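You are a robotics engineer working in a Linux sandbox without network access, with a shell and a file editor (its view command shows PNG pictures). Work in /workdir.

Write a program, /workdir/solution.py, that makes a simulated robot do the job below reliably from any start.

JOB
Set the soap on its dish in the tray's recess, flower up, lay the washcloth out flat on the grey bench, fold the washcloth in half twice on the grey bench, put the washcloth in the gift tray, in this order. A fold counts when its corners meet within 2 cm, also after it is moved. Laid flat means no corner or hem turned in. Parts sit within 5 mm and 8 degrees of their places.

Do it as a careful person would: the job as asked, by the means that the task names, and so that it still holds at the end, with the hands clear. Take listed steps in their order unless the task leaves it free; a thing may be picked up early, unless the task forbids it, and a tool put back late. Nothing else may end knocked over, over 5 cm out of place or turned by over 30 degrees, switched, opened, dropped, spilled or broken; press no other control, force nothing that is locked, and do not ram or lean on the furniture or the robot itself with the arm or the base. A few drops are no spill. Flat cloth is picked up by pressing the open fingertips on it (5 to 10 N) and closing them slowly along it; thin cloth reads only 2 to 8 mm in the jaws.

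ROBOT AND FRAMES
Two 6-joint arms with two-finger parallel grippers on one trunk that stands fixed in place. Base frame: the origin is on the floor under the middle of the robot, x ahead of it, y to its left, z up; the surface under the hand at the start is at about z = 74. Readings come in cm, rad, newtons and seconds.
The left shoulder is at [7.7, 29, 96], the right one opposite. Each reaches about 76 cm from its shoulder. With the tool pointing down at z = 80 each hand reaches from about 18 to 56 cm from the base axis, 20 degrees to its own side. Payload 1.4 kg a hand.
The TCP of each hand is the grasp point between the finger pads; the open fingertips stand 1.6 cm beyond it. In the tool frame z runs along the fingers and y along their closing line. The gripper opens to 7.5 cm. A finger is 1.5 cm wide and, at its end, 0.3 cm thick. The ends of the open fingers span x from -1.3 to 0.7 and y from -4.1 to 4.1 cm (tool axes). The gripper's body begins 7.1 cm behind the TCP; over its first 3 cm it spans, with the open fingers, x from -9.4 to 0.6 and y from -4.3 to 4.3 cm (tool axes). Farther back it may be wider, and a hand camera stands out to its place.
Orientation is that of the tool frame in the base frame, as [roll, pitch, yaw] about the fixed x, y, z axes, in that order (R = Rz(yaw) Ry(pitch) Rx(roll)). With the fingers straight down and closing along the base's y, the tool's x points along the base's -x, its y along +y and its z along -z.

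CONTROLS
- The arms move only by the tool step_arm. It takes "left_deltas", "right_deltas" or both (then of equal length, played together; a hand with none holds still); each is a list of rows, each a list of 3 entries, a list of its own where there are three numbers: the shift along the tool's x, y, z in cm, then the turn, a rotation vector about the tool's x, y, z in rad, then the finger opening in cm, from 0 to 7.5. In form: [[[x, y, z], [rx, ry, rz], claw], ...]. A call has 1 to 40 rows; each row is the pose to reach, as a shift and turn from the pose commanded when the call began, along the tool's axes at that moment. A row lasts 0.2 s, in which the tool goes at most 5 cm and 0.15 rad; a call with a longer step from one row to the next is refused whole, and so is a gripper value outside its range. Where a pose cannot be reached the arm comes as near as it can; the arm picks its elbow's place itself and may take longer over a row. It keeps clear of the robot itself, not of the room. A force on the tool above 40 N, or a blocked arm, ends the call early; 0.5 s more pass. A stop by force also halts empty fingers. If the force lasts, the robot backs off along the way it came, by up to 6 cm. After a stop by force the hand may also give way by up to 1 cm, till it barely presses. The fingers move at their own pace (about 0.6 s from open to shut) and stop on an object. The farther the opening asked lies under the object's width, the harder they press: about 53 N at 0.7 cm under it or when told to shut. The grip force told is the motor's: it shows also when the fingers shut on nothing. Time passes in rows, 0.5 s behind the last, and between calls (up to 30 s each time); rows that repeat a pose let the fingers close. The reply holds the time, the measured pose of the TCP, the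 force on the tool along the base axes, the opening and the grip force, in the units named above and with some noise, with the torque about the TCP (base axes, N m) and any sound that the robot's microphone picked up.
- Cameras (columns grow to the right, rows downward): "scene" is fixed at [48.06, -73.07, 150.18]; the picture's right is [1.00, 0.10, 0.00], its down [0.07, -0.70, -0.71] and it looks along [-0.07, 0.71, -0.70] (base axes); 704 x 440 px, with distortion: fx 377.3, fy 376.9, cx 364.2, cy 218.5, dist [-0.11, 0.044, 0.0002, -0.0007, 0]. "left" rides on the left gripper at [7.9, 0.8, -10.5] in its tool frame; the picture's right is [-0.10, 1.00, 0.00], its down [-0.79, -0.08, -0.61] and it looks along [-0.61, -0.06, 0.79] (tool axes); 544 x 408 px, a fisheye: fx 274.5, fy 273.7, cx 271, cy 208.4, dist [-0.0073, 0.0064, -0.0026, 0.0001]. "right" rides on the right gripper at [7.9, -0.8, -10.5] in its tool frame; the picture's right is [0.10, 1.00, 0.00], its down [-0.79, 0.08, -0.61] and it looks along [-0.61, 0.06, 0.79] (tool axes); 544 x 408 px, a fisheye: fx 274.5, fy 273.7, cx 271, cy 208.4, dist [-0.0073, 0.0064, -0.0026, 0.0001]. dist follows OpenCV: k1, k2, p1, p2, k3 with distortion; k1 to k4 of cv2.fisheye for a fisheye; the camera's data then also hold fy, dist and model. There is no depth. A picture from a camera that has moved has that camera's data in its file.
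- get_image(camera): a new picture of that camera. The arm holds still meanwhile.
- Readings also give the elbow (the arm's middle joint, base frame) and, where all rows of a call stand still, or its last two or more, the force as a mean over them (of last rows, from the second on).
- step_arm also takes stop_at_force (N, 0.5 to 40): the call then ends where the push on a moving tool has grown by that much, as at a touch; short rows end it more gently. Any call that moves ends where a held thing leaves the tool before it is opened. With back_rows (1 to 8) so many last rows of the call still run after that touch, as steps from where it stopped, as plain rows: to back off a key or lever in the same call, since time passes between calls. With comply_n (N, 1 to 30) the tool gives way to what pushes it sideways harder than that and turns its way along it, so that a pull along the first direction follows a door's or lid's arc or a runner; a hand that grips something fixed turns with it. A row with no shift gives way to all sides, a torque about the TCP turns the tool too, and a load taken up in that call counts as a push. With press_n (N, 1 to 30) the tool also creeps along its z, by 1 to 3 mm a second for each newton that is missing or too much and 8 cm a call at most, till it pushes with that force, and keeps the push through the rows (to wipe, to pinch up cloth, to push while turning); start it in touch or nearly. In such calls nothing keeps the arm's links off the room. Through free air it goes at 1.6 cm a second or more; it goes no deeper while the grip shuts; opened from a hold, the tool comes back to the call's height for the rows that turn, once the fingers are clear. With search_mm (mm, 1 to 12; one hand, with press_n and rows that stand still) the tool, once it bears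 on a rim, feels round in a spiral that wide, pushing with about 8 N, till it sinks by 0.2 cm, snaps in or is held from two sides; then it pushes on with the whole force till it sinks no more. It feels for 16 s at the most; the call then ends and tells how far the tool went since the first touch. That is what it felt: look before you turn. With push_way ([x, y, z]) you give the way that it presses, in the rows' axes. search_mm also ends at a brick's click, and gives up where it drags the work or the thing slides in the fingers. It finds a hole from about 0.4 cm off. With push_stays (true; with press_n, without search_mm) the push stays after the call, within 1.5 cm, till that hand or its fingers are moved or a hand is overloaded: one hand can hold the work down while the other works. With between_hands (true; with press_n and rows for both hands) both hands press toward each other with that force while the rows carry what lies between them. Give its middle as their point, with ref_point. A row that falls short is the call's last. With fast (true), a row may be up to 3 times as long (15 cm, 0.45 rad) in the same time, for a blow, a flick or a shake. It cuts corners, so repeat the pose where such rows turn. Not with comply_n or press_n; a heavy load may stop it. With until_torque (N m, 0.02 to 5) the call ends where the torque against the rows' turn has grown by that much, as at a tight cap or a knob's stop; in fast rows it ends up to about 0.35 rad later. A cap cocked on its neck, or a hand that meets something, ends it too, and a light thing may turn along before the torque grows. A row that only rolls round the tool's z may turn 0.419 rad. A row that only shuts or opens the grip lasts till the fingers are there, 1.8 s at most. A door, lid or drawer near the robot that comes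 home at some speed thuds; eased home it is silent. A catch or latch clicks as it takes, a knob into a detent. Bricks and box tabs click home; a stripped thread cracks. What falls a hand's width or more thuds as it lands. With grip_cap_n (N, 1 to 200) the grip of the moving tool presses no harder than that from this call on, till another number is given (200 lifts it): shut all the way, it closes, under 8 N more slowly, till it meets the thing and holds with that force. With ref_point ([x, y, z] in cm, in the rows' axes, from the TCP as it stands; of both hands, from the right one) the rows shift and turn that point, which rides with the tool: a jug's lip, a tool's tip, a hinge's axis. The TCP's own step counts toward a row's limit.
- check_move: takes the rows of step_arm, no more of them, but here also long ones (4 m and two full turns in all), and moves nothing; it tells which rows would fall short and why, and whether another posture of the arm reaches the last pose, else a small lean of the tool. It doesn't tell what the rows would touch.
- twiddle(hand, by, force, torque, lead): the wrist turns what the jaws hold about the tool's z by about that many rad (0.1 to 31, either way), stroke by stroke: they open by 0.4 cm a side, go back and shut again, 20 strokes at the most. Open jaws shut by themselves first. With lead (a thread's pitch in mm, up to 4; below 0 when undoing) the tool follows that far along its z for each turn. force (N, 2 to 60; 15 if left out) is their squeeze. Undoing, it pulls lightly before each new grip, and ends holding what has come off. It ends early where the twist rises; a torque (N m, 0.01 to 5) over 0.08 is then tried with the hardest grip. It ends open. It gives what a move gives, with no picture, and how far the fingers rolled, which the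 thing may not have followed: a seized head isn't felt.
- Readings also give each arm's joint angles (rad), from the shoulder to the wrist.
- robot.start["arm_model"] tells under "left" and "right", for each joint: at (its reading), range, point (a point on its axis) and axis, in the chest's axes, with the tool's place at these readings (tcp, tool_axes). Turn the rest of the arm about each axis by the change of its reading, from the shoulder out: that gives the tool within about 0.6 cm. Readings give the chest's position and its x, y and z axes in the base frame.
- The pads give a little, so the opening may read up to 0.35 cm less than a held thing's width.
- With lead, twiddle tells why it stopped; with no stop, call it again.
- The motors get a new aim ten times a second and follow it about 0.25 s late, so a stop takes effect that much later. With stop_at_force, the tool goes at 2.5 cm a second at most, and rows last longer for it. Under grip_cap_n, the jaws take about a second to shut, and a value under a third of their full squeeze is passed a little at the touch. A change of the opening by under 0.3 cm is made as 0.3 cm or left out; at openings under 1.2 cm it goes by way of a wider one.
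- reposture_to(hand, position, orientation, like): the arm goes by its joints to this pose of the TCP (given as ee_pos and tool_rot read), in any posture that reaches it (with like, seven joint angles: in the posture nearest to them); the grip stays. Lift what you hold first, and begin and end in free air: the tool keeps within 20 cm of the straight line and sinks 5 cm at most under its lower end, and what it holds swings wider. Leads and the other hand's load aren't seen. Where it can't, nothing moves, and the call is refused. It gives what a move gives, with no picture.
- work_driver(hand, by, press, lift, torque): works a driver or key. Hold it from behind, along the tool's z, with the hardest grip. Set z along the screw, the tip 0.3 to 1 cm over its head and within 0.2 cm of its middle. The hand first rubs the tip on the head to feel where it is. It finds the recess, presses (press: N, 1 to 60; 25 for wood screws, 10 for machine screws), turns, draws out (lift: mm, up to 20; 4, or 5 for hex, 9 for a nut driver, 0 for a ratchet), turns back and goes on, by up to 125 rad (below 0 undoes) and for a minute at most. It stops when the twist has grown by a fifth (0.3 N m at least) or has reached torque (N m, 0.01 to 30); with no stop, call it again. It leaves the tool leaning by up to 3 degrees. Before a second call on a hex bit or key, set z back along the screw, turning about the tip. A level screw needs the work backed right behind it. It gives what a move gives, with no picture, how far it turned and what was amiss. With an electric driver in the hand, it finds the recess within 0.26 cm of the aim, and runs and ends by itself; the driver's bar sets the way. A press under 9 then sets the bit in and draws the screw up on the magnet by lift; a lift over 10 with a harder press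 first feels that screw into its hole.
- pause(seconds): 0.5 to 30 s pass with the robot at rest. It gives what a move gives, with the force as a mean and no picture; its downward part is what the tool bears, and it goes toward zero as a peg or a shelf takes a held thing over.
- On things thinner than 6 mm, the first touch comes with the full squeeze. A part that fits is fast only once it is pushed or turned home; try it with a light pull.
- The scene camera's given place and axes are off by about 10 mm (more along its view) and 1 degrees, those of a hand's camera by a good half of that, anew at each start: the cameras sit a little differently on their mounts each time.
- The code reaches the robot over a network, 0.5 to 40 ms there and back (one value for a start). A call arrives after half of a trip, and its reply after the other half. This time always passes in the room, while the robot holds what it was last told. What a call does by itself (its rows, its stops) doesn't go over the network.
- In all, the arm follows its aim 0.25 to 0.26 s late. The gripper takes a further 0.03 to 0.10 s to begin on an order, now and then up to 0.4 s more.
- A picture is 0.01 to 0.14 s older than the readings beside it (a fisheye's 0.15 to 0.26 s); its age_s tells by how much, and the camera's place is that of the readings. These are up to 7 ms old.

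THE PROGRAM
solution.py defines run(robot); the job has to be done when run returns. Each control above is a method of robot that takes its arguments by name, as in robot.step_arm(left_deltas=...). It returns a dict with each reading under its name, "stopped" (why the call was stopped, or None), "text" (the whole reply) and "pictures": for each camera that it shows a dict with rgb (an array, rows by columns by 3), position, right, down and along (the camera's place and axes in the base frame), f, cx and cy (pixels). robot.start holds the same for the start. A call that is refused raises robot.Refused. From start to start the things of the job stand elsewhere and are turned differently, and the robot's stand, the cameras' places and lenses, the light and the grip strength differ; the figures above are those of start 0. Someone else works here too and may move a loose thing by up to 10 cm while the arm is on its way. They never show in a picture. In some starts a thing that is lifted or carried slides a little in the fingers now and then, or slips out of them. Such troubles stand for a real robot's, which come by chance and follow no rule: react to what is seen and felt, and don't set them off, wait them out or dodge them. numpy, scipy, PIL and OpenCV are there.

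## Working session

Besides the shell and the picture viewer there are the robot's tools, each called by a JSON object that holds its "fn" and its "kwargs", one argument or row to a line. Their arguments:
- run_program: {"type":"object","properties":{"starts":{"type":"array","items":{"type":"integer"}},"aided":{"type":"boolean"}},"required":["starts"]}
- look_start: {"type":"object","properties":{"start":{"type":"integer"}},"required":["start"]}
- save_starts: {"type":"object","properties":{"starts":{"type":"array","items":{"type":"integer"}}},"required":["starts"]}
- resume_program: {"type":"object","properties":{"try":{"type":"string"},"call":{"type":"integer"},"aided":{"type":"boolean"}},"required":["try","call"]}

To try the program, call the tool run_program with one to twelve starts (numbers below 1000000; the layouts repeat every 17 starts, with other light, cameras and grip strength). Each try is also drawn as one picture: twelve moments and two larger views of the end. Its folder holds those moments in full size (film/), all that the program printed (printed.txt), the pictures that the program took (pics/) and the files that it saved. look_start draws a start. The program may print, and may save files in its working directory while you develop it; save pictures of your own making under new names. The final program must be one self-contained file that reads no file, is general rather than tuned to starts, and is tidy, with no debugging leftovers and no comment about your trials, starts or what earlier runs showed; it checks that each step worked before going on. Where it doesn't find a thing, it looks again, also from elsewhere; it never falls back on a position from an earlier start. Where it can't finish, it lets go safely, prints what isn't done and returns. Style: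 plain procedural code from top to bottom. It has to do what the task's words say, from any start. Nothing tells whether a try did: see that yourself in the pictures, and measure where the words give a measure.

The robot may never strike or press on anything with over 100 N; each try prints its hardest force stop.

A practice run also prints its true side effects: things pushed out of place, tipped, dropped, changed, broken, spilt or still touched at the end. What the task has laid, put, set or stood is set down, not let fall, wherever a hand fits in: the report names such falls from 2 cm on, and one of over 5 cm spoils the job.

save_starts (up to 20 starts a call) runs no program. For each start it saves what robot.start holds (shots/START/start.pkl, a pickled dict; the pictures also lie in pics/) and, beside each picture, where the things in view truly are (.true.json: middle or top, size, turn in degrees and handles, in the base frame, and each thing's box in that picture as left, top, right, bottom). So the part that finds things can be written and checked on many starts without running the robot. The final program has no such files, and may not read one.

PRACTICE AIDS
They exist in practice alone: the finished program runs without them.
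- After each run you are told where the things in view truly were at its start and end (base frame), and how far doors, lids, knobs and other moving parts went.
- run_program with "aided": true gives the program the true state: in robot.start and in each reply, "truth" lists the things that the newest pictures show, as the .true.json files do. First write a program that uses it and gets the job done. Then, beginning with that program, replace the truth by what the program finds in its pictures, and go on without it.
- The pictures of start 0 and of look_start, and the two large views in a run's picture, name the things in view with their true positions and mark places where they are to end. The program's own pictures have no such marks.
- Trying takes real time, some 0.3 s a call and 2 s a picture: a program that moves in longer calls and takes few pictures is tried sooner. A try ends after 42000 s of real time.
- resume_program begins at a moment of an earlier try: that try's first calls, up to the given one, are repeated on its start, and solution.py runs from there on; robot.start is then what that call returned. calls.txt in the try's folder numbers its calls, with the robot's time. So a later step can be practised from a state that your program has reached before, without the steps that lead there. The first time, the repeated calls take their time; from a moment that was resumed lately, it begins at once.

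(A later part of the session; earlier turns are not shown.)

{"fn": "run_program", "kwargs": {
  "starts": [325,326,327,328,329,330,331,332,333,334,335,336],
  "aided": false
}}

```text
start 325: the program ran to its end; ended at 526 s after 325 calls; force stops 0; side effects: none; picture: runs/035_start325/film.png
truly, at the start (base frame, cm): wooden gift tray middle [38.8, -30.9, 75.7], turned -178.0 degrees; soap dish middle [24.8, 25.7, 75.2], turned 171.0 degrees; round soap middle [33.9, 10.5, 75.2], turned 24.0 degrees; washcloth middle [37.7, -4.8, 76.4], its own corners [[40.6, 1.1, 74.3], [31.8, -4.0, 74.3], [34.0, -20.1, 74.3], [43.7, 1.4, 74.3]], 31% lying open; grey bench top [58.5, -3.5, 74.0], turned -90.0 degrees; gift tray top [43.0, -30.7, 74.6], turned -178.0 degrees; dish board middle [37.6, 27.9, 74.4], turned -90.0 degrees
truly, at the end (base frame, cm): wooden gift tray middle [38.9, -31.1, 75.7], turned -179.0 degrees; soap dish middle [28.8, -31.2, 78.0], turned -179.0 degrees; round soap middle [28.7, -31.3, 79.9], turned 28.0 degrees; washcloth middle [42.7, -31.4, 76.0], its own corners [[49.5, -23.9, 74.9], [49.3, -24.0, 75.5], [48.9, -23.5, 76.0], [49.0, -24.7, 76.9]], 26% lying open; grey bench top [58.5, -3.5, 74.0], turned -90.0 degrees; gift tray top [43.1, -31.0, 74.6], turned -179.0 degrees; dish board middle [37.6, 27.9, 74.4], turned -90.0 degrees
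the dish is 0.10, 0.04 cm from its place
the soap is 0.03, -0.00 cm from its place
the cloth trails 36.7 cm
the next corner makes 94 degrees, 26.4 cm from the held one
laid out with sides [29.8 29.1 29.2 30.3], straying 0.7 cm, blunt by 0.5 cm
laid out with sides [29.9 29.7 29.5 30.4], straying 0.5 cm, blunt by 0.6 cm
folded once with sides [15.1 30.4 14.7 30.3], straying 0.4 cm, blunt by 0.6 cm
folded twice with sides [15.2 14.5 15.8 15.8] and corners 1.1 cm apart
laid in with sides [14.9 14.5 15.9 15.5], straying 0.6 cm, blunt by 0.9 cm
in the tray the corners lie 1.1 cm apart
the soap is 0.02, 0.02 cm from its place
all done

start 326: the program ran to its end; ended at 549 s after 348 calls; force stops 0; side effects: none; picture: runs/035_start326/film.png
truly, at the start (base frame, cm): wooden gift tray middle [47.1, -32.5, 75.7], turned 165.0 degrees; soap dish middle [45.6, 32.5, 76.1], turned -3.0 degrees; round soap middle [30.7, 21.0, 75.2], turned -85.0 degrees; washcloth middle [42.7, -4.7, 76.4], its own corners [[45.6, 1.1, 74.3], [36.8, -4.0, 74.3], [39.1, -19.0, 75.8], [48.8, 1.6, 74.3]], 31% lying open; grey bench top [63.5, -3.5, 74.0], turned -90.0 degrees; gift tray top [51.2, -33.6, 74.6], turned 165.0 degrees; dish board middle [45.3, 27.5, 74.4], turned -93.0 degrees
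truly, at the end (base frame, cm): wooden gift tray middle [47.1, -32.4, 75.7], turned 165.0 degrees; soap dish middle [37.4, -29.6, 78.0], turned -15.0 degrees; round soap middle [37.3, -29.7, 79.9], turned -76.0 degrees; washcloth middle [50.9, -33.4, 75.9], its own corners [[59.5, -28.6, 74.9], [59.1, -28.3, 75.5], [59.7, -28.1, 76.0], [59.9, -29.5, 76.9]], 27% lying open; grey bench top [63.5, -3.5, 74.0], turned -90.0 degrees; gift tray top [51.2, -33.5, 74.6], turned 165.0 degrees; dish board middle [45.3, 27.5, 74.4], turned -93.0 degrees
the dish is 0.11, 0.11 cm from its place
the soap is -0.01, -0.00 cm from its place
the cloth trails 34.6 cm
the next corner makes 94 degrees, 24.4 cm from the held one
laid out with sides [29.8 29.3 30.2 26. ], straying 3.2 cm, blunt by 0.4 cm
laid out with sides [29.7 29.8 29.6 30. ], straying 0.4 cm, blunt by 0.5 cm
folded once with sides [14.7 30.3 14.7 30.6], straying 0.5 cm, blunt by 0.8 cm
folded twice with sides [16.2 14.  15.8 15.6] and corners 1.2 cm apart
laid in with sides [16.6 15.  15.5 15.4], straying 1.0 cm, blunt by 1.4 cm
in the tray the corners lie 1.1 cm apart
the soap is -0.01, 0.00 cm from its place
all done

start 327: the program ran to its end; ended at 762 s after 459 calls; force stops 0; side effects: none; picture: runs/035_start327/film.png
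truly, at the start (base frame, cm): wooden gift tray middle [47.8, -22.0, 75.7], turned 168.0 degrees; soap dish middle [34.8, 17.1, 75.2], turned 14.0 degrees; round soap middle [57.7, 13.0, 75.2], turned -32.0 degrees; washcloth middle [47.7, 5.3, 76.4], its own corners [[50.6, 11.1, 74.3], [41.8, 6.0, 74.3], [44.1, -10.1, 74.3], [53.6, 11.4, 74.3]], 31% lying open; grey bench top [68.5, 6.5, 74.0], turned -90.0 degrees; gift tray top [51.9, -22.9, 74.6], turned 168.0 degrees; dish board middle [49.6, 40.5, 74.4], turned -87.0 degrees
truly, at the end (base frame, cm): wooden gift tray middle [47.8, -22.1, 75.7], turned 168.0 degrees; soap dish middle [37.8, -20.0, 78.0], turned 167.0 degrees; round soap middle [37.9, -19.8, 79.9], turned -30.0 degrees; washcloth middle [51.3, -24.1, 76.0], its own corners [[59.6, -18.9, 74.9], [59.5, -19.4, 77.0], [59.7, -18.5, 76.2], [59.4, -18.9, 75.5]], 25% lying open; grey bench top [68.5, 6.5, 74.0], turned -90.0 degrees; gift tray top [51.9, -23.0, 74.6], turned 168.0 degrees; dish board middle [49.6, 40.5, 74.4], turned -87.0 degrees
the dish is 0.06, -0.14 cm from its place
the soap is 0.11, 0.18 cm from its place
the cloth trails 37.8 cm
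the next corner makes 95 degrees, 26.3 cm from the held one
laid out with sides [29.8 27.8 28.4 29.9], straying 0.8 cm, blunt by 0.5 cm
laid out with sides [29.8 29.2 28.6 29.9], straying 0.6 cm, blunt by 0.6 cm
folded once with sides [14.9 30.2 13.5 30.4], straying 1.0 cm, blunt by 0.6 cm
the washcloth has to be done anew: the first fold is not true
the cloth trails 37.4 cm
the next corner makes 91 degrees, 27.0 cm from the held one
laid out with sides [29.6 28.8 28.8 29.9], straying 0.6 cm, blunt by 0.5 cm
laid out with sides [29.5 29.4 29.3 30. ], straying 0.4 cm, blunt by 0.5 cm
folded once with sides [14.7 30.5 15.2 30.3], straying 0.6 cm, blunt by 0.9 cm
folded twice with sides [15.3 14.1 16.6 15.4] and corners 1.5 cm apart
laid in with sides [15.4 14.4 16.6 14.9], straying 0.9 cm, blunt by 0.9 cm
in the tray the corners lie 0.9 cm apart
the soap is 0.08, 0.18 cm from its place
all done

start 328: the program ran to its end; ended at 515 s after 319 calls; force stops 0; side effects: none; picture: runs/035_start328/film.png
truly, at the start (base frame, cm): wooden gift tray middle [47.5, -31.5, 75.7], turned -180.0 degrees; soap dish middle [33.9, 2.8, 75.2], turned -65.0 degrees; round soap middle [45.5, 14.5, 75.2], turned 127.0 degrees; washcloth middle [47.6, 0.2, 76.5], its own corners [[50.6, 6.1, 74.3], [41.8, 1.0, 74.3], [44.0, -15.2, 74.3], [53.5, 6.4, 74.3]], 31% lying open; grey bench top [68.5, 1.5, 74.0], turned -90.0 degrees; gift tray top [51.7, -31.5, 74.6], turned -180.0 degrees; dish board middle [43.2, 34.8, 74.4], turned -84.0 degrees
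truly, at the end (base frame, cm): wooden gift tray middle [47.5, -31.5, 75.7], turned -180.0 degrees; soap dish middle [37.4, -31.3, 78.0], turned 0.0 degrees; round soap middle [37.3, -31.4, 79.9], turned 124.0 degrees; washcloth middle [51.9, -31.2, 75.9], its own corners [[59.4, -24.6, 74.9], [58.9, -24.3, 75.5], [59.1, -24.1, 76.1], [59.2, -25.2, 77.0]], 26% lying open; grey bench top [68.5, 1.5, 74.0], turned -90.0 degrees; gift tray top [51.7, -31.5, 74.6], turned -180.0 degrees; dish board middle [43.2, 34.8, 74.4], turned -84.0 degrees
the dish is 0.14, 0.05 cm from its place
the soap is 0.06, 0.09 cm from its place
the cloth trails 36.4 cm
the next corner makes 93 degrees, 26.3 cm from the held one
laid out with sides [29.5 28.8 29.1 30.3], straying 0.7 cm, blunt by 0.5 cm
laid out with sides [29.5 29.8 29.8 30.2], straying 0.5 cm, blunt by 0.5 cm
folded once with sides [14.9 29.6 14.7 30.5], straying 0.6 cm, blunt by 0.9 cm
folded twice with sides [15.5 14.6 15.9 15.4] and corners 1.0 cm apart
laid in with sides [15.9 14.8 16.  15.3], straying 0.6 cm, blunt by 0.8 cm
in the tray the corners lie 1.0 cm apart
the soap is 0.06, 0.08 cm from its place
all done

start 329: the program ran to its end; ended at 1413 s after 771 calls; force stops 0; side effects: none; picture: runs/035_start329/film.png
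truly, at the start (base frame, cm): wooden gift tray middle [57.9, -40.1, 75.7], turned -172.0 degrees; soap dish middle [40.2, 8.6, 75.2], turned -4.0 degrees; round soap middle [40.2, -2.3, 75.2], turned -119.0 degrees; washcloth middle [52.6, -14.8, 76.5], its own corners [[55.6, -9.0, 74.3], [46.8, -14.0, 74.3], [49.0, -30.2, 74.3], [58.5, -8.6, 74.3]], 31% lying open; grey bench top [73.5, -13.5, 74.0], turned -90.0 degrees; gift tray top [62.1, -39.6, 74.6], turned -172.0 degrees; dish board middle [55.6, 19.5, 74.4], turned -114.0 degrees
truly, at the end (base frame, cm): wooden gift tray middle [57.9, -40.2, 75.7], turned -172.0 degrees; soap dish middle [47.7, -41.7, 78.0], turned -172.0 degrees; round soap middle [47.6, -41.6, 79.9], turned -115.0 degrees; washcloth middle [49.3, -7.7, 75.4], its own corners [[45.2, -23.6, 76.3], [43.5, -4.9, 74.3], [37.4, 2.6, 74.5], [38.4, -11.1, 74.3]], 38% lying open; grey bench top [73.5, -13.5, 74.0], turned -90.0 degrees; gift tray top [62.1, -39.6, 74.6], turned -172.0 degrees; dish board middle [55.6, 19.5, 74.4], turned -114.0 degrees
the dish is -0.02, -0.22 cm from its place
the soap is -0.05, 0.04 cm from its place
the cloth trails 36.8 cm
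the next corner makes 97 degrees, 25.9 cm from the held one
laid out with sides [29.6 28.1 27.6 30. ], straying 0.9 cm, blunt by 0.5 cm
laid out with sides [29.6 29.4 29.2 30. ], straying 0.6 cm, blunt by 0.5 cm
folded once with sides [14.8 30.4 14.8 30.6], straying 0.6 cm, blunt by 0.8 cm
folded twice with sides [15.3 14.4 16.2 16.2] and corners 1.2 cm apart
laid in with sides [16.9 12.9 17.4 15.7], straying 2.0 cm, blunt by 1.0 cm
the washcloth has to be done anew: the washcloth's corner is not seen
the cloth trails 25.5 cm
the cloth trails 33.0 cm
the next corner makes 92 degrees, 27.0 cm from the held one
laid out with sides [29.2 28.8 28.3 29.4], straying 0.8 cm, blunt by 0.4 cm
laid out with sides [29.3 29.5 29.8 30. ], straying 0.5 cm, blunt by 0.6 cm
folded once with sides [14.9 30.5 14.4 30.6], straying 0.7 cm, blunt by 1.1 cm
folded twice with sides [15.5 14.8 16.3 15.9] and corners 1.4 cm apart
laid in with sides [16.6 13.6 17.6 15.2], straying 2.0 cm, blunt by 0.9 cm
the washcloth has to be done anew: the folded washcloth does not lie neatly in the tray
the cloth trails 13.0 cm
the cloth trails 36.1 cm
the washcloth has to be done anew: a move with the washcloth ended early: left hand out of reach, approached as far as the arm can
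the cloth trails 30.2 cm
the cloth trails 30.0 cm
the cloth trails 31.2 cm
the washcloth has to be done anew: a move with the washcloth ended early: left hand out of reach, approached as far as the arm can
the washcloth has to be done anew: the washcloth slipped from the fingers
the cloth trails 33.6 cm
the washcloth has to be done anew: a move with the washcloth ended early: left hand out of reach, approached as far as the arm can
stopped: the washcloth would not come out right
not done: washcloth laid flat, folded twice and in the tray

start 330: the program ran to its end; ended at 557 s after 355 calls; force stops 0; side effects: none; picture: runs/035_start330/film.png
truly, at the start (base frame, cm): wooden gift tray middle [42.2, -22.2, 75.7], turned 174.0 degrees; soap dish middle [26.8, 30.0, 75.2], turned 0.0 degrees; round soap middle [47.6, 16.7, 75.2], turned -77.0 degrees; washcloth middle [37.6, 5.2, 76.5], its own corners [[40.6, 11.1, 74.3], [31.8, 6.0, 74.3], [34.0, -10.2, 74.3], [43.5, 11.4, 74.3]], 31% lying open; grey bench top [58.5, 6.5, 74.0], turned -90.0 degrees; gift tray top [46.4, -22.6, 74.6], turned 174.0 degrees; dish board middle [40.7, 37.0, 74.4], turned -77.0 degrees
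truly, at the end (base frame, cm): wooden gift tray middle [42.2, -22.2, 75.7], turned 174.0 degrees; soap dish middle [32.0, -21.0, 78.0], turned -6.0 degrees; round soap middle [32.0, -21.1, 79.9], turned -76.0 degrees; washcloth middle [46.5, -22.2, 75.9], its own corners [[54.6, -16.2, 74.9], [54.2, -15.9, 75.4], [54.2, -15.9, 76.0], [54.5, -17.0, 77.1]], 26% lying open; grey bench top [58.5, 6.5, 74.0], turned -90.0 degrees; gift tray top [46.4, -22.6, 74.6], turned 174.0 degrees; dish board middle [40.7, 37.0, 74.4], turned -77.0 degrees
the dish is -0.01, 0.04 cm from its place
the soap is 0.02, 0.03 cm from its place
the cloth trails 37.2 cm
the next corner makes 93 degrees, 26.1 cm from the held one
laid out with sides [29.5 28.7 29.1 30.2], straying 0.6 cm, blunt by 0.5 cm
laid out with sides [29.9 29.7 29.7 30. ], straying 0.7 cm, blunt by 0.5 cm
folded once with sides [15.  30.2 14.6 30.9], straying 0.7 cm, blunt by 1.0 cm
folded twice with sides [15.5 14.2 15.8 15.8] and corners 1.5 cm apart
laid in with sides [15.9 14.6 15.7 15.4], straying 0.8 cm, blunt by 1.1 cm
in the tray the corners lie 1.1 cm apart
the soap is 0.00, 0.04 cm from its place
all done

start 331: the program ran to its end; ended at 1582 s after 882 calls; force stops 0; side effects: none; picture: runs/035_start331/film.png
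truly, at the start (base frame, cm): wooden gift tray middle [53.7, -40.6, 75.7], turned -158.0 degrees; soap dish middle [63.4, -11.6, 75.2], turned -41.0 degrees; round soap middle [36.4, 17.1, 75.2], turned 96.0 degrees; washcloth middle [47.6, -14.8, 76.5], its own corners [[50.6, -9.0, 74.3], [41.8, -14.0, 74.3], [44.0, -30.2, 74.3], [53.5, -8.6, 74.3]], 31% lying open; grey bench top [68.5, -13.5, 74.0], turned -90.0 degrees; gift tray top [57.6, -39.1, 74.6], turned -158.0 degrees; dish board middle [50.9, 17.8, 74.4], turned -72.0 degrees
truly, at the end (base frame, cm): wooden gift tray middle [53.8, -40.8, 75.7], turned -158.0 degrees; soap dish middle [44.4, -44.6, 78.0], turned -158.0 degrees; round soap middle [44.4, -44.6, 79.9], turned 92.0 degrees; washcloth middle [57.7, -39.5, 75.9], its own corners [[61.6, -31.1, 74.9], [63.0, -30.9, 77.2], [62.4, -30.4, 76.1], [61.7, -31.1, 75.5]], 27% lying open; grey bench top [68.5, -13.5, 74.0], turned -90.0 degrees; gift tray top [57.7, -39.2, 74.6], turned -158.0 degrees; dish board middle [50.9, 17.9, 74.4], turned -72.0 degrees
the dish is 0.07, -0.07 cm from its place
the soap is 0.12, 0.06 cm from its place
the cloth trails 25.2 cm
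the cloth trails 34.9 cm
the next corner makes 100 degrees, 23.9 cm from the held one
laid out with sides [29.6 29.2 28.9 30.2], straying 0.6 cm, blunt by 0.5 cm
laid out with sides [29.7 29.8 29.5 30.2], straying 0.4 cm, blunt by 0.5 cm
folded once with sides [14.8 30.4 14.6 30.2], straying 0.5 cm, blunt by 0.6 cm
folded twice with sides [16.4 13.5 16.4 16. ] and corners 1.3 cm apart
the washcloth has to be done anew: the folded washcloth was not taken whole
the cloth trails 17.6 cm
the cloth trails 35.5 cm
the next corner makes 97 degrees, 25.2 cm from the held one
laid out with sides [29.4 29.2 27.7 30.1], straying 0.7 cm, blunt by 0.5 cm
laid out with sides [29.1 29.2 29.2 30.2], straying 0.6 cm, blunt by 0.6 cm
folded once with sides [14.7 30.4 15.2 29.6], straying 0.5 cm, blunt by 0.8 cm
folded twice with sides [16.1 14.7 16.4 15.5] and corners 1.4 cm apart
laid in with sides [17.  14.7 16.9 14.3], straying 1.6 cm, blunt by 1.1 cm
in the tray the corners lie 2.0 cm apart
the washcloth has to be done anew: the washcloth's corners have come apart
the cloth trails 27.0 cm
the cloth trails 29.7 cm
the cloth trails 35.0 cm
the next corner makes 89 degrees, 27.1 cm from the held one
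laid out with sides [29.5 29.4 29.5 30.1], straying 0.6 cm, blunt by 0.6 cm
laid out with sides [29.8 29.7 29.5 30.1], straying 0.5 cm, blunt by 0.4 cm
folded once with sides [15.  30.3 14.8 30.6], straying 0.5 cm, blunt by 0.7 cm
folded twice with sides [16.3 14.6 16.7 15.2] and corners 0.9 cm apart
laid in with sides [17.6 13.  17.3 14.3], straying 2.4 cm, blunt by 0.9 cm
in the tray the corners lie 0.6 cm apart
the soap is 0.15, 0.07 cm from its place
all done

start 332: the program ran to its end; ended at 728 s after 426 calls; force stops 0; side effects: none; picture: runs/035_start332/film.png
truly, at the start (base frame, cm): wooden gift tray middle [42.6, -36.1, 75.7], turned 179.0 degrees; soap dish middle [43.1, 32.7, 76.1], turned 10.0 degrees; round soap middle [27.8, 26.9, 75.2], turned 105.0 degrees; washcloth middle [42.6, -4.8, 76.5], its own corners [[45.6, 1.1, 74.3], [36.8, -4.0, 74.3], [39.0, -20.2, 74.3], [48.5, 1.4, 74.3]], 31% lying open; grey bench top [63.5, -3.5, 74.0], turned -90.0 degrees; gift tray top [46.8, -36.1, 74.6], turned 179.0 degrees; dish board middle [44.0, 27.7, 74.4], turned -80.0 degrees
truly, at the end (base frame, cm): wooden gift tray middle [42.6, -36.1, 75.7], turned 179.0 degrees; soap dish middle [32.4, -35.8, 78.0], turned 179.0 degrees; round soap middle [32.3, -35.8, 79.9], turned 103.0 degrees; washcloth middle [47.2, -35.8, 75.9], its own corners [[54.4, -29.2, 75.4], [55.1, -29.5, 74.9], [55.2, -30.4, 76.9], [54.4, -28.9, 76.5]], 26% lying open; grey bench top [63.5, -3.5, 74.0], turned -90.0 degrees; gift tray top [46.8, -36.1, 74.6], turned 179.0 degrees; dish board middle [44.0, 27.7, 74.4], turned -80.0 degrees
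the dish is 0.02, 0.07 cm from its place
the soap is 0.00, 0.08 cm from its place
the cloth trails 26.8 cm
the cloth trails 27.2 cm
the cloth trails 32.0 cm
the next corner makes 88 degrees, 26.2 cm from the held one
laid out with sides [29.3 28.7 29.5 30.1], straying 0.7 cm, blunt by 0.4 cm
laid out with sides [29.5 29.5 29.6 30.1], straying 0.4 cm, blunt by 0.4 cm
folded once with sides [14.8 29.9 14.4 30.3], straying 0.4 cm, blunt by 0.6 cm
folded twice with sides [15.3 14.8 15.9 15.8] and corners 1.9 cm apart
laid in with sides [16.  15.1 15.6 15.7], straying 1.0 cm, blunt by 1.4 cm
in the tray the corners lie 1.3 cm apart
the soap is -0.01, 0.09 cm from its place
all done

start 333: the program ran to its end; ended at 568 s after 357 calls; force stops 0; side effects: none; picture: runs/035_start333/film.png
truly, at the start (base frame, cm): wooden gift tray middle [42.6, -30.0, 75.7], turned 178.0 degrees; soap dish middle [46.1, 39.8, 76.1], turned -8.0 degrees; round soap middle [29.7, 14.3, 75.2], turned -60.0 degrees; washcloth middle [42.6, 0.2, 76.5], its own corners [[45.6, 6.1, 74.3], [36.8, 1.0, 74.3], [39.0, -15.2, 74.3], [48.5, 6.4, 74.3]], 31% lying open; grey bench top [63.5, 1.5, 74.0], turned -90.0 degrees; gift tray top [46.8, -30.2, 74.6], turned 178.0 degrees; dish board middle [45.4, 34.9, 74.4], turned -98.0 degrees
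truly, at the end (base frame, cm): wooden gift tray middle [42.6, -30.0, 75.7], turned 178.0 degrees; soap dish middle [32.4, -29.4, 78.0], turned -2.0 degrees; round soap middle [32.6, -29.5, 79.9], turned -62.0 degrees; washcloth middle [47.0, -30.0, 76.0], its own corners [[54.8, -23.6, 74.9], [54.4, -23.6, 75.5], [54.2, -23.0, 76.1], [54.3, -24.1, 77.0]], 25% lying open; grey bench top [63.5, 1.5, 74.0], turned -90.0 degrees; gift tray top [46.8, -30.2, 74.6], turned 178.0 degrees; dish board middle [45.4, 34.9, 74.4], turned -98.0 degrees
the dish is -0.01, 0.13 cm from its place
the soap is 0.42, -0.02 cm from its place
the soap is 0.26, 0.05 cm from its place
the cloth trails 36.7 cm
the next corner makes 94 degrees, 26.4 cm from the held one
laid out with sides [29.6 28.6 29.2 30.1], straying 0.7 cm, blunt by 0.4 cm
laid out with sides [29.6 29.5 29.9 30.3], straying 0.6 cm, blunt by 0.6 cm
folded once with sides [15.  30.1 14.8 30.3], straying 0.5 cm, blunt by 0.8 cm
folded twice with sides [15.4 13.7 15.8 15.8] and corners 1.1 cm apart
laid in with sides [15.5 14.1 16.2 15.3], straying 0.8 cm, blunt by 1.1 cm
in the tray the corners lie 0.9 cm apart
the soap is 0.24, 0.05 cm from its place
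all done

start 334: the program ran to its end; ended at 561 s after 345 calls; force stops 0; side effects: none; picture: runs/035_start334/film.png
truly, at the start (base frame, cm): wooden gift tray middle [47.2, -40.0, 75.7], turned -173.0 degrees; soap dish middle [44.2, 22.0, 76.1], turned -21.0 degrees; round soap middle [58.6, 6.1, 75.2], turned -20.0 degrees; washcloth middle [42.7, -14.8, 76.4], its own corners [[45.6, -8.9, 74.3], [36.8, -14.0, 74.3], [39.0, -30.1, 74.3], [48.7, -8.6, 74.3]], 31% lying open; grey bench top [63.5, -13.5, 74.0], turned -90.0 degrees; gift tray top [51.4, -39.5, 74.6], turned -173.0 degrees; dish board middle [42.4, 17.3, 74.4], turned -111.0 degrees
truly, at the end (base frame, cm): wooden gift tray middle [47.3, -40.1, 75.7], turned -173.0 degrees; soap dish middle [37.2, -41.2, 78.0], turned -173.0 degrees; round soap middle [37.2, -41.2, 79.9], turned -44.0 degrees; washcloth middle [51.4, -40.1, 75.9], its own corners [[57.8, -33.6, 74.9], [57.7, -33.5, 75.5], [58.5, -32.1, 75.9], [59.0, -33.2, 77.0]], 26% lying open; grey bench top [63.5, -13.5, 74.0], turned -90.0 degrees; gift tray top [51.4, -39.5, 74.6], turned -173.0 degrees; dish board middle [42.4, 17.3, 74.4], turned -111.0 degrees
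the dish is 0.13, 0.08 cm from its place
the soap is 0.08, 0.13 cm from its place
the cloth trails 33.7 cm
the next corner makes 93 degrees, 25.6 cm from the held one
laid out with sides [29.5 29.2 29.4 30.2], straying 1.0 cm, blunt by 1.5 cm
laid out with sides [29.6 29.5 29.7 30. ], straying 0.7 cm, blunt by 0.5 cm
folded once with sides [14.8 30.  14.8 30.5], straying 0.4 cm, blunt by 0.5 cm
folded twice with sides [16.  13.9 16.2 16.1] and corners 1.1 cm apart
laid in with sides [15.5 15.5 16.  15.6], straying 1.1 cm, blunt by 1.1 cm
in the tray the corners lie 1.1 cm apart
the soap is 0.08, 0.14 cm from its place
all done

start 335: the program ran to its end; ended at 627 s after 393 calls; force stops 0; side effects: none; picture: runs/035_start335/film.png
truly, at the start (base frame, cm): wooden gift tray middle [52.8, -29.3, 75.7], turned 175.0 degrees; soap dish middle [41.0, 24.6, 75.2], turned 29.0 degrees; round soap middle [55.2, -9.3, 75.2], turned -111.0 degrees; washcloth middle [52.5, 0.2, 76.4], its own corners [[55.6, 6.1, 74.3], [46.8, 1.0, 74.3], [48.8, -15.3, 74.3], [61.9, 6.5, 74.4]], 32% lying open; grey bench top [73.5, 1.5, 74.0], turned -90.0 degrees; gift tray top [57.0, -29.6, 74.6], turned 175.0 degrees; dish board middle [55.5, 36.2, 74.4], turned -78.0 degrees
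truly, at the end (base frame, cm): wooden gift tray middle [52.8, -29.3, 75.7], turned 175.0 degrees; soap dish middle [42.6, -28.3, 78.0], turned -5.0 degrees; round soap middle [42.6, -28.4, 79.9], turned -119.0 degrees; washcloth middle [56.7, -29.5, 75.9], its own corners [[64.4, -23.0, 75.0], [64.2, -23.6, 77.1], [63.7, -22.5, 76.3], [64.1, -22.7, 75.5]], 26% lying open; grey bench top [73.5, 1.5, 74.0], turned -90.0 degrees; gift tray top [57.0, -29.7, 74.6], turned 175.0 degrees; dish board middle [55.5, 36.2, 74.4], turned -78.0 degrees
the dish is 0.14, 0.05 cm from its place
the soap is 0.04, 0.02 cm from its place
the cloth trails 34.5 cm
the next corner makes 92 degrees, 24.0 cm from the held one
laid out with sides [29.2 28.9 31.6 19. ], straying 1.3 cm, blunt by 0.4 cm
laid out with sides [29.7 30.  29.4 30.3], straying 0.6 cm, blunt by 0.5 cm
folded once with sides [15.1 30.7 15.  30.6], straying 0.5 cm, blunt by 0.5 cm
folded twice with sides [16.  15.2 16.6 15.2] and corners 0.9 cm apart
laid in with sides [16.2 14.7 16.5 15.2], straying 1.1 cm, blunt by 1.1 cm
in the tray the corners lie 1.2 cm apart
the soap is 0.05, 0.02 cm from its place
all done

start 336: the program ran to its end; ended at 550 s after 325 calls; force stops 0; side effects: none; picture: runs/035_start336/film.png
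truly, at the start (base frame, cm): wooden gift tray middle [47.0, -36.0, 75.7], turned -174.0 degrees; soap dish middle [45.1, 31.4, 76.1], turned -5.0 degrees; round soap middle [43.1, 7.5, 75.2], turned -98.0 degrees; washcloth middle [42.6, -9.8, 76.5], its own corners [[45.6, -3.9, 74.3], [36.8, -9.0, 74.3], [39.0, -25.2, 74.3], [48.5, -3.6, 74.3]], 31% lying open; grey bench top [63.5, -8.5, 74.0], turned -90.0 degrees; gift tray top [51.2, -35.5, 74.6], turned -174.0 degrees; dish board middle [44.7, 26.5, 74.4], turned -95.0 degrees
truly, at the end (base frame, cm): wooden gift tray middle [47.0, -36.0, 75.7], turned -174.0 degrees; soap dish middle [37.0, -37.1, 78.0], turned 6.0 degrees; round soap middle [36.8, -37.2, 79.9], turned -95.0 degrees; washcloth middle [51.1, -36.0, 75.9], its own corners [[57.5, -28.9, 74.9], [57.1, -29.0, 75.5], [57.6, -27.8, 76.0], [58.0, -28.9, 76.9]], 26% lying open; grey bench top [63.5, -8.5, 74.0], turned -90.0 degrees; gift tray top [51.2, -35.5, 74.6], turned -174.0 degrees; dish board middle [44.7, 26.5, 74.4], turned -95.0 degrees
the dish is 0.13, -0.07 cm from its place
the soap is -0.06, -0.05 cm from its place
the cloth trails 36.9 cm
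the next corner makes 94 degrees, 26.6 cm from the held one
laid out with sides [29.7 28.7 29.1 30.1], straying 0.9 cm, blunt by 0.4 cm
laid out with sides [29.6 29.6 29.6 30.1], straying 0.7 cm, blunt by 0.5 cm
folded once with sides [14.6 30.  14.9 30.4], straying 0.6 cm, blunt by 0.9 cm
folded twice with sides [15.4 14.2 15.9 16. ] and corners 0.9 cm apart
laid in with sides [16.4 14.9 16.7 15.5], straying 1.2 cm, blunt by 1.7 cm
in the tray the corners lie 0.9 cm apart
the soap is -0.08, -0.06 cm from its place
all done
```

```bash
cd /workdir; cat dev/judge.py; cat > /tmp/r035.txt <<'EOF'
325 38.9 -31.1 -179 28.8 -31.2 -179 28.7 -31.3 49.5 -23.9 49.3 -24.0 48.9 -23.5 49.0 -24.7
326 47.1 -32.4 165 37.4 -29.6 -15 37.3 -29.7 59.5 -28.6 59.1 -28.3 59.7 -28.1 59.9 -29.5
327 47.8 -22.1 168 37.8 -20.0 167 37.9 -19.8 59.6 -18.9 59.5 -19.4 59.7 -18.5 59.4 -18.9
328 47.5 -31.5 -180 37.4 -31.3 0 37.3 -31.4 59.4 -24.6 58.9 -24.3 59.1 -24.1 59.2 -25.2
329 57.9 -40.2 -172 47.7 -41.7 -172 47.6 -41.6 45.2 -23.6 43.5 -4.9 37.4 2.6 38.4 -11.1
330 42.2 -22.2 174 32.0 -21.0 -6 32.0 -21.1 54.6 -16.2 54.2 -15.9 54.2 -15.9 54.5 -17.0
331 53.8 -40.8 -158 44.4 -44.6 -158 44.4 -44.6 61.6 -31.1 63.0 -30.9 62.4 -30.4 61.7 -31.1
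332 42.6 -36.1 179 32.4 -35.8 179 32.3 -35.8 54.4 -29.2 55.1 -29.5 55.2 -30.4 54.4 -28.9
333 42.6 -30.0 178 32.4 -29.4 -2 32.6 -29.5 54.8 -23.6 54.4 -23.6 54.2 -23.0 54.3 -24.1
334 47.3 -40.1 -173 37.2 -41.2 -173 37.2 -41.2 57.8 -33.6 57.7 -33.5 58.5 -32.1 59.0 -33.2
335 52.8 -29.3 175 42.6 -28.3 -5 42.6 -28.4 64.4 -23.0 64.2 -23.6 63.7 -22.5 64.1 -22.7
336 47.0 -36.0 -174 37.0 -37.1 6 36.8 -37.2 57.5 -28.9 57.1 -29.0 57.6 -27.8 58.0 -28.9
EOF
python3 dev/judge.py /tmp/r035.txt; ls runs/035_start329 runs/035_start329/pics | head -150
```

```text
import sys,numpy as np
for r in np.loadtxt(sys.argv[1],ndmin=2):
    t=r[1:3]; y=np.radians((r[3]+90)%180-90); R=np.array([[np.cos(y),-np.sin(y)],[np.sin(y),np.cos(y)]])
    d=(r[4:6]-t)@R-[-10.35,0]; s=(r[7:9]-t)@R-[-10.35,0]; sd=(r[7:9]-r[4:6])@R; C=r[9:].reshape(4,2)
    print(int(r[0]),'dish',d.round(2),round(np.hypot(*d),2),'turn',(r[6]-r[3]+90)%180-90,'| soap-recess',round(np.hypot(*s),2),'soap-dish',sd.round(2),round(np.hypot(*sd),2),'| corners',round(np.linalg.norm(C[:,None]-C,axis=-1).max(),2))
325 dish [0.25 0.08] 0.26 turn 0.0 | soap-recess 0.15 soap-dish [-0.1 -0.1] 0.14 | corners 1.2
326 dish [0.26 0.19] 0.32 turn 0.0 | soap-recess 0.2 soap-dish [-0.07 -0.12] 0.14 | corners 1.44
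327 dish [ 0.13 -0.03] 0.13 turn -1.0 | soap-recess 0.27 soap-dish [0.06 0.22] 0.22 | corners 0.92
328 dish [0.25 0.2 ] 0.32 turn 0.0 | soap-recess 0.18 soap-dish [-0.1 -0.1] 0.14 | corners 1.1
329 dish [ 0.04 -0.07] 0.08 turn 0.0 | soap-recess 0.06 soap-dish [-0.09  0.11] 0.14 | corners 27.34
330 dish [0.08 0.13] 0.15 turn 0.0 | soap-recess 0.1 soap-dish [ 0.01 -0.1 ] 0.1 | corners 1.14
331 dish [ 0.21 -0.  ] 0.21 turn 0.0 | soap-recess 0.21 soap-dish [0. 0.] 0.0 | corners 1.41
332 dish [0.15 0.12] 0.19 turn 0.0 | soap-recess 0.13 soap-dish [-0.1 -0. ] 0.1 | corners 1.7
333 dish [0.14 0.24] 0.28 turn 0.0 | soap-recess 0.37 soap-dish [ 0.2  -0.09] 0.22 | corners 1.1
334 dish [0.19 0.14] 0.24 turn 0.0 | soap-recess 0.24 soap-dish [0. 0.] 0.0 | corners 1.66
335 dish [0.1  0.11] 0.15 turn 0.0 | soap-recess 0.11 soap-dish [ 0.01 -0.1 ] 0.1 | corners 1.21
336 dish [ 0.29 -0.05] 0.29 turn 0.0 | soap-recess 0.15 soap-dish [-0.21 -0.08] 0.22 | corners 1.3
runs/035_start329:
calls.txt
film
film.png
pics
printed.txt
solution.py

runs/035_start329/pics:
000_left.json
000_left.png
000_right.json
000_right.png
000_scene.json
000_scene.png
002_scene.json
002_scene.png
003_scene.json
003_scene.png
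006_left.json
006_left.png
010_left.json
010_left.png
014_left.json
014_left.png
017_left.json
017_left.png
021_left.json
021_left.png
025_left.json
025_left.png
028_left.json
028_left.png
032_left.json
032_left.png
035_left.json
035_left.png
041_right.json
041_right.png
044_right.json
044_right.png
048_right.json
048_right.png
052_right.json
052_right.png
055_right.json
055_right.png
059_right.json
059_right.png
063_right.json
063_right.png
066_right.json
066_right.png
070_right.json
070_right.png
072_scene.json
072_scene.png
073_scene.json
073_scene.png
076_left.json
076_left.png
082_right.json
082_right.png
096_right.json
096_right.png
106_right.json
106_right.png
109_right.json
109_right.png
112_scene.json
112_scene.png
113_scene.json
113_scene.png
116_left.json
116_left.png
122_right.json
122_right.png
133_right.json
133_right.png
142_right.json
142_right.png
146_right.json
146_right.png
147_scene.json
147_scene.png
149_scene.json
149_scene.png
152_left.json
152_left.png
154_right.json
154_right.png
168_left.json
168_left.png
182_left.json
182_left.png
185_left.json
185_left.png
203_left.json
203_left.png
205_right.json
205_right.png
208_left.json
208_left.png
216_right.json
216_right.png
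231_left.json
231_left.png
233_right.json
233_right.png
237_left.json
237_left.png
245_right.json
245_right.png
253_left.json
253_left.png
255_right.json
255_right.png
270_left.json
270_left.png
272_right.json
272_right.png
277_right.json
277_right.png
288_left.json
288_left.png
303_left.json
303_left.png
305_left.json
305_left.png
309_left.json
309_left.png
311_right.json
311_right.png
314_scene.json
314_scene.png
327_right.json
327_right.png
330_right.json
330_right.png
333_right.json
333_right.png
336_right.json
336_right.png
341_scene.json
341_scene.png
342_scene.json
342_scene.png
346_left.json
346_left.png
348_right.json
```

View /workdir/runs/035_start329/film.png

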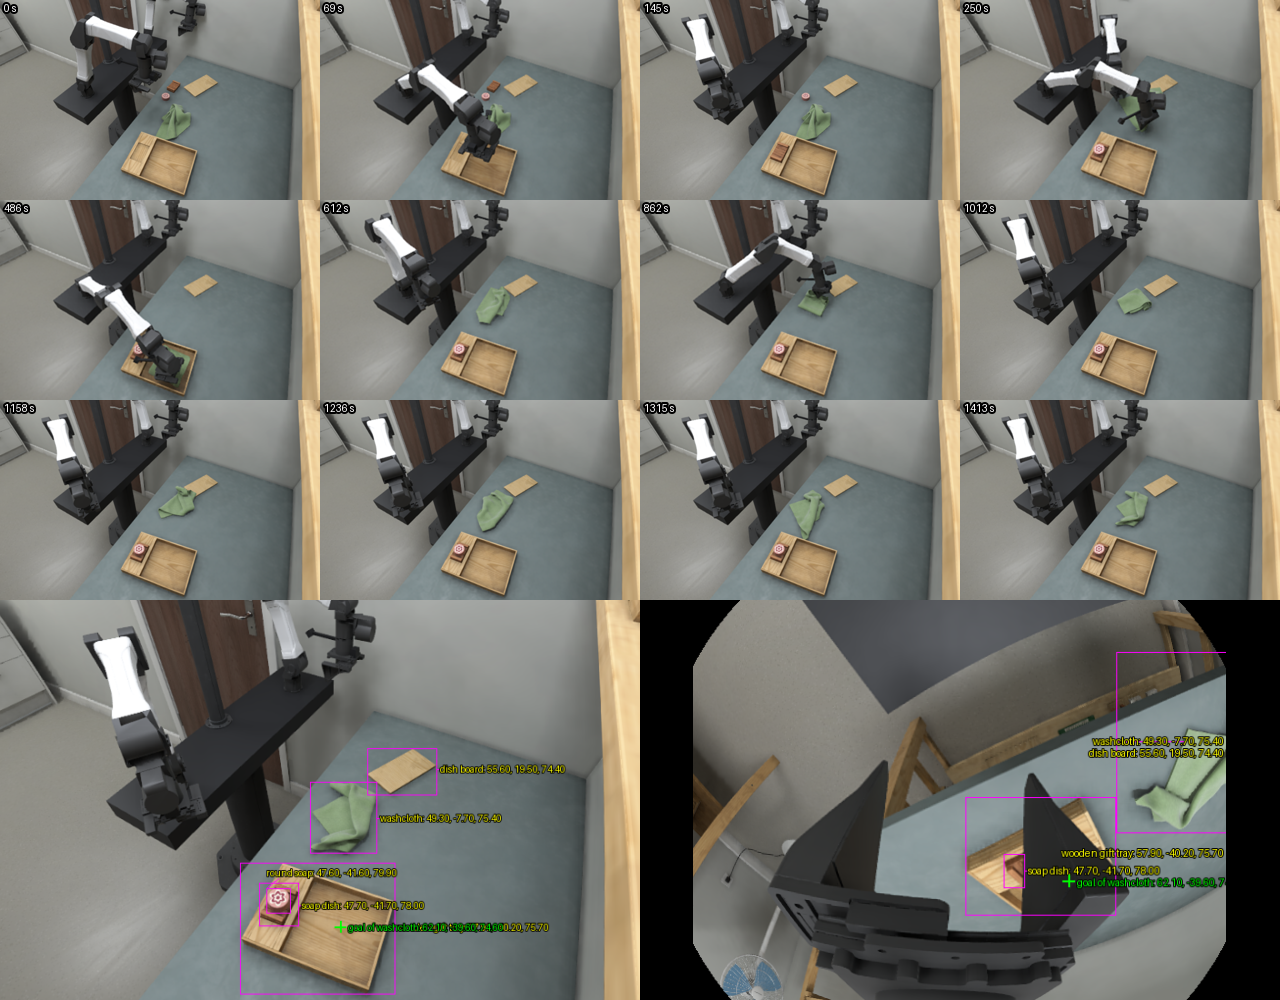

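```bash
cd /workdir; ls runs/035_start329/film; ls runs/035_start329/pics | grep png | tr '\n' ' '
```

```text
00_0s.png
01_69s.png
02_145s.png
03_250s.png
04_486s.png
05_612s.png
06_862s.png
07_1012s.png
08_1158s.png
09_1236s.png
10_1315s.png
11_1413s.png
000_left.png 000_right.png 000_scene.png 002_scene.png 003_scene.png 006_left.png 010_left.png 014_left.png 017_left.png 021_left.png 025_left.png 028_left.png 032_left.png 035_left.png 041_right.png 044_right.png 048_right.png 052_right.png 055_right.png 059_right.png 063_right.png 066_right.png 070_right.png 072_scene.png 073_scene.png 076_left.png 082_right.png 096_right.png 106_right.png 109_right.png 112_scene.png 113_scene.png 116_left.png 122_right.png 133_right.png 142_right.png 146_right.png 147_scene.png 149_scene.png 152_left.png 154_right.png 168_left.png 182_left.png 185_left.png 203_left.png 205_right.png 208_left.png 216_right.png 231_left.png 233_right.png 237_left.png 245_right.png 253_left.png 255_right.png 270_left.png 272_right.png 277_right.png 288_left.png 303_left.png 305_left.png 309_left.png 311_right.png 314_scene.png 327_right.png 330_right.png 333_right.png 336_right.png 341_scene.png 342_scene.png 346_left.png 348_right.png 360_scene.png 364_left.png 366_right.png 382_left.png 391_scene.png 394_left.png 396_right.png 399_scene.png 402_left.png 404_right.png 416_left.png 430_left.png 433_left.png 449_left.png 451_right.png 454_left.png 461_right.png 476_left.png 478_right.png 481_left.png 489_right.png 496_left.png 498_right.png 513_left.png 515_right.png 519_right.png 529_left.png 545_left.png 547_left.png 551_left.png 553_right.png 556_scene.png 570_right.png 574_scene.png 575_scene.png 579_left.png 581_right.png 595_left.png 604_scene.png 607_left.png 609_right.png 612_scene.png 615_left.png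 617_right.png 628_left.png 642_scene.png 643_scene.png 646_left.png 648_right.png 658_scene.png 661_left.png 663_right.png 674_left.png 682_scene.png 685_left.png 687_right.png 690_scene.png 693_left.png 695_right.png 708_left.png 716_scene.png 719_left.png 721_right.png 724_scene.png 727_left.png 729_right.png 741_left.png 746_left.png 749_left.png 754_left.png 757_left.png 772_scene.png 773_scene.png 776_left.png 778_right.png 791_scene.png 792_scene.png 795_left.png 797_right.png 809_left.png 
```

```bash
cd /workdir; for s in 325 326 327 328 329 330 331 332 333 334 335 336; do cmp runs/035_start$s/solution.py solution.py && echo -n "same "; done; echo; python3 - <<'EOF'
from PIL import Image, ImageDraw
ims=[]
for s in range(325,337):
    im=Image.open(f'runs/035_start{s}/film.png').convert('RGB').crop((0,600,640,1000))
    im=im.crop((150,130,530,400)).resize((456,324),Image.LANCZOS)
    ImageDraw.Draw(im).text((4,4),str(s),fill=(255,0,0))
    ims.append(im)
W=Image.new('RGB',(456*4,324*3))
for i,im in enumerate(ims): W.paste(im,((i%4)*456,(i//4)*324))
W.save('viz/ends035.png')
EOF
```

```text
same same same same same same same same same same same same 
```

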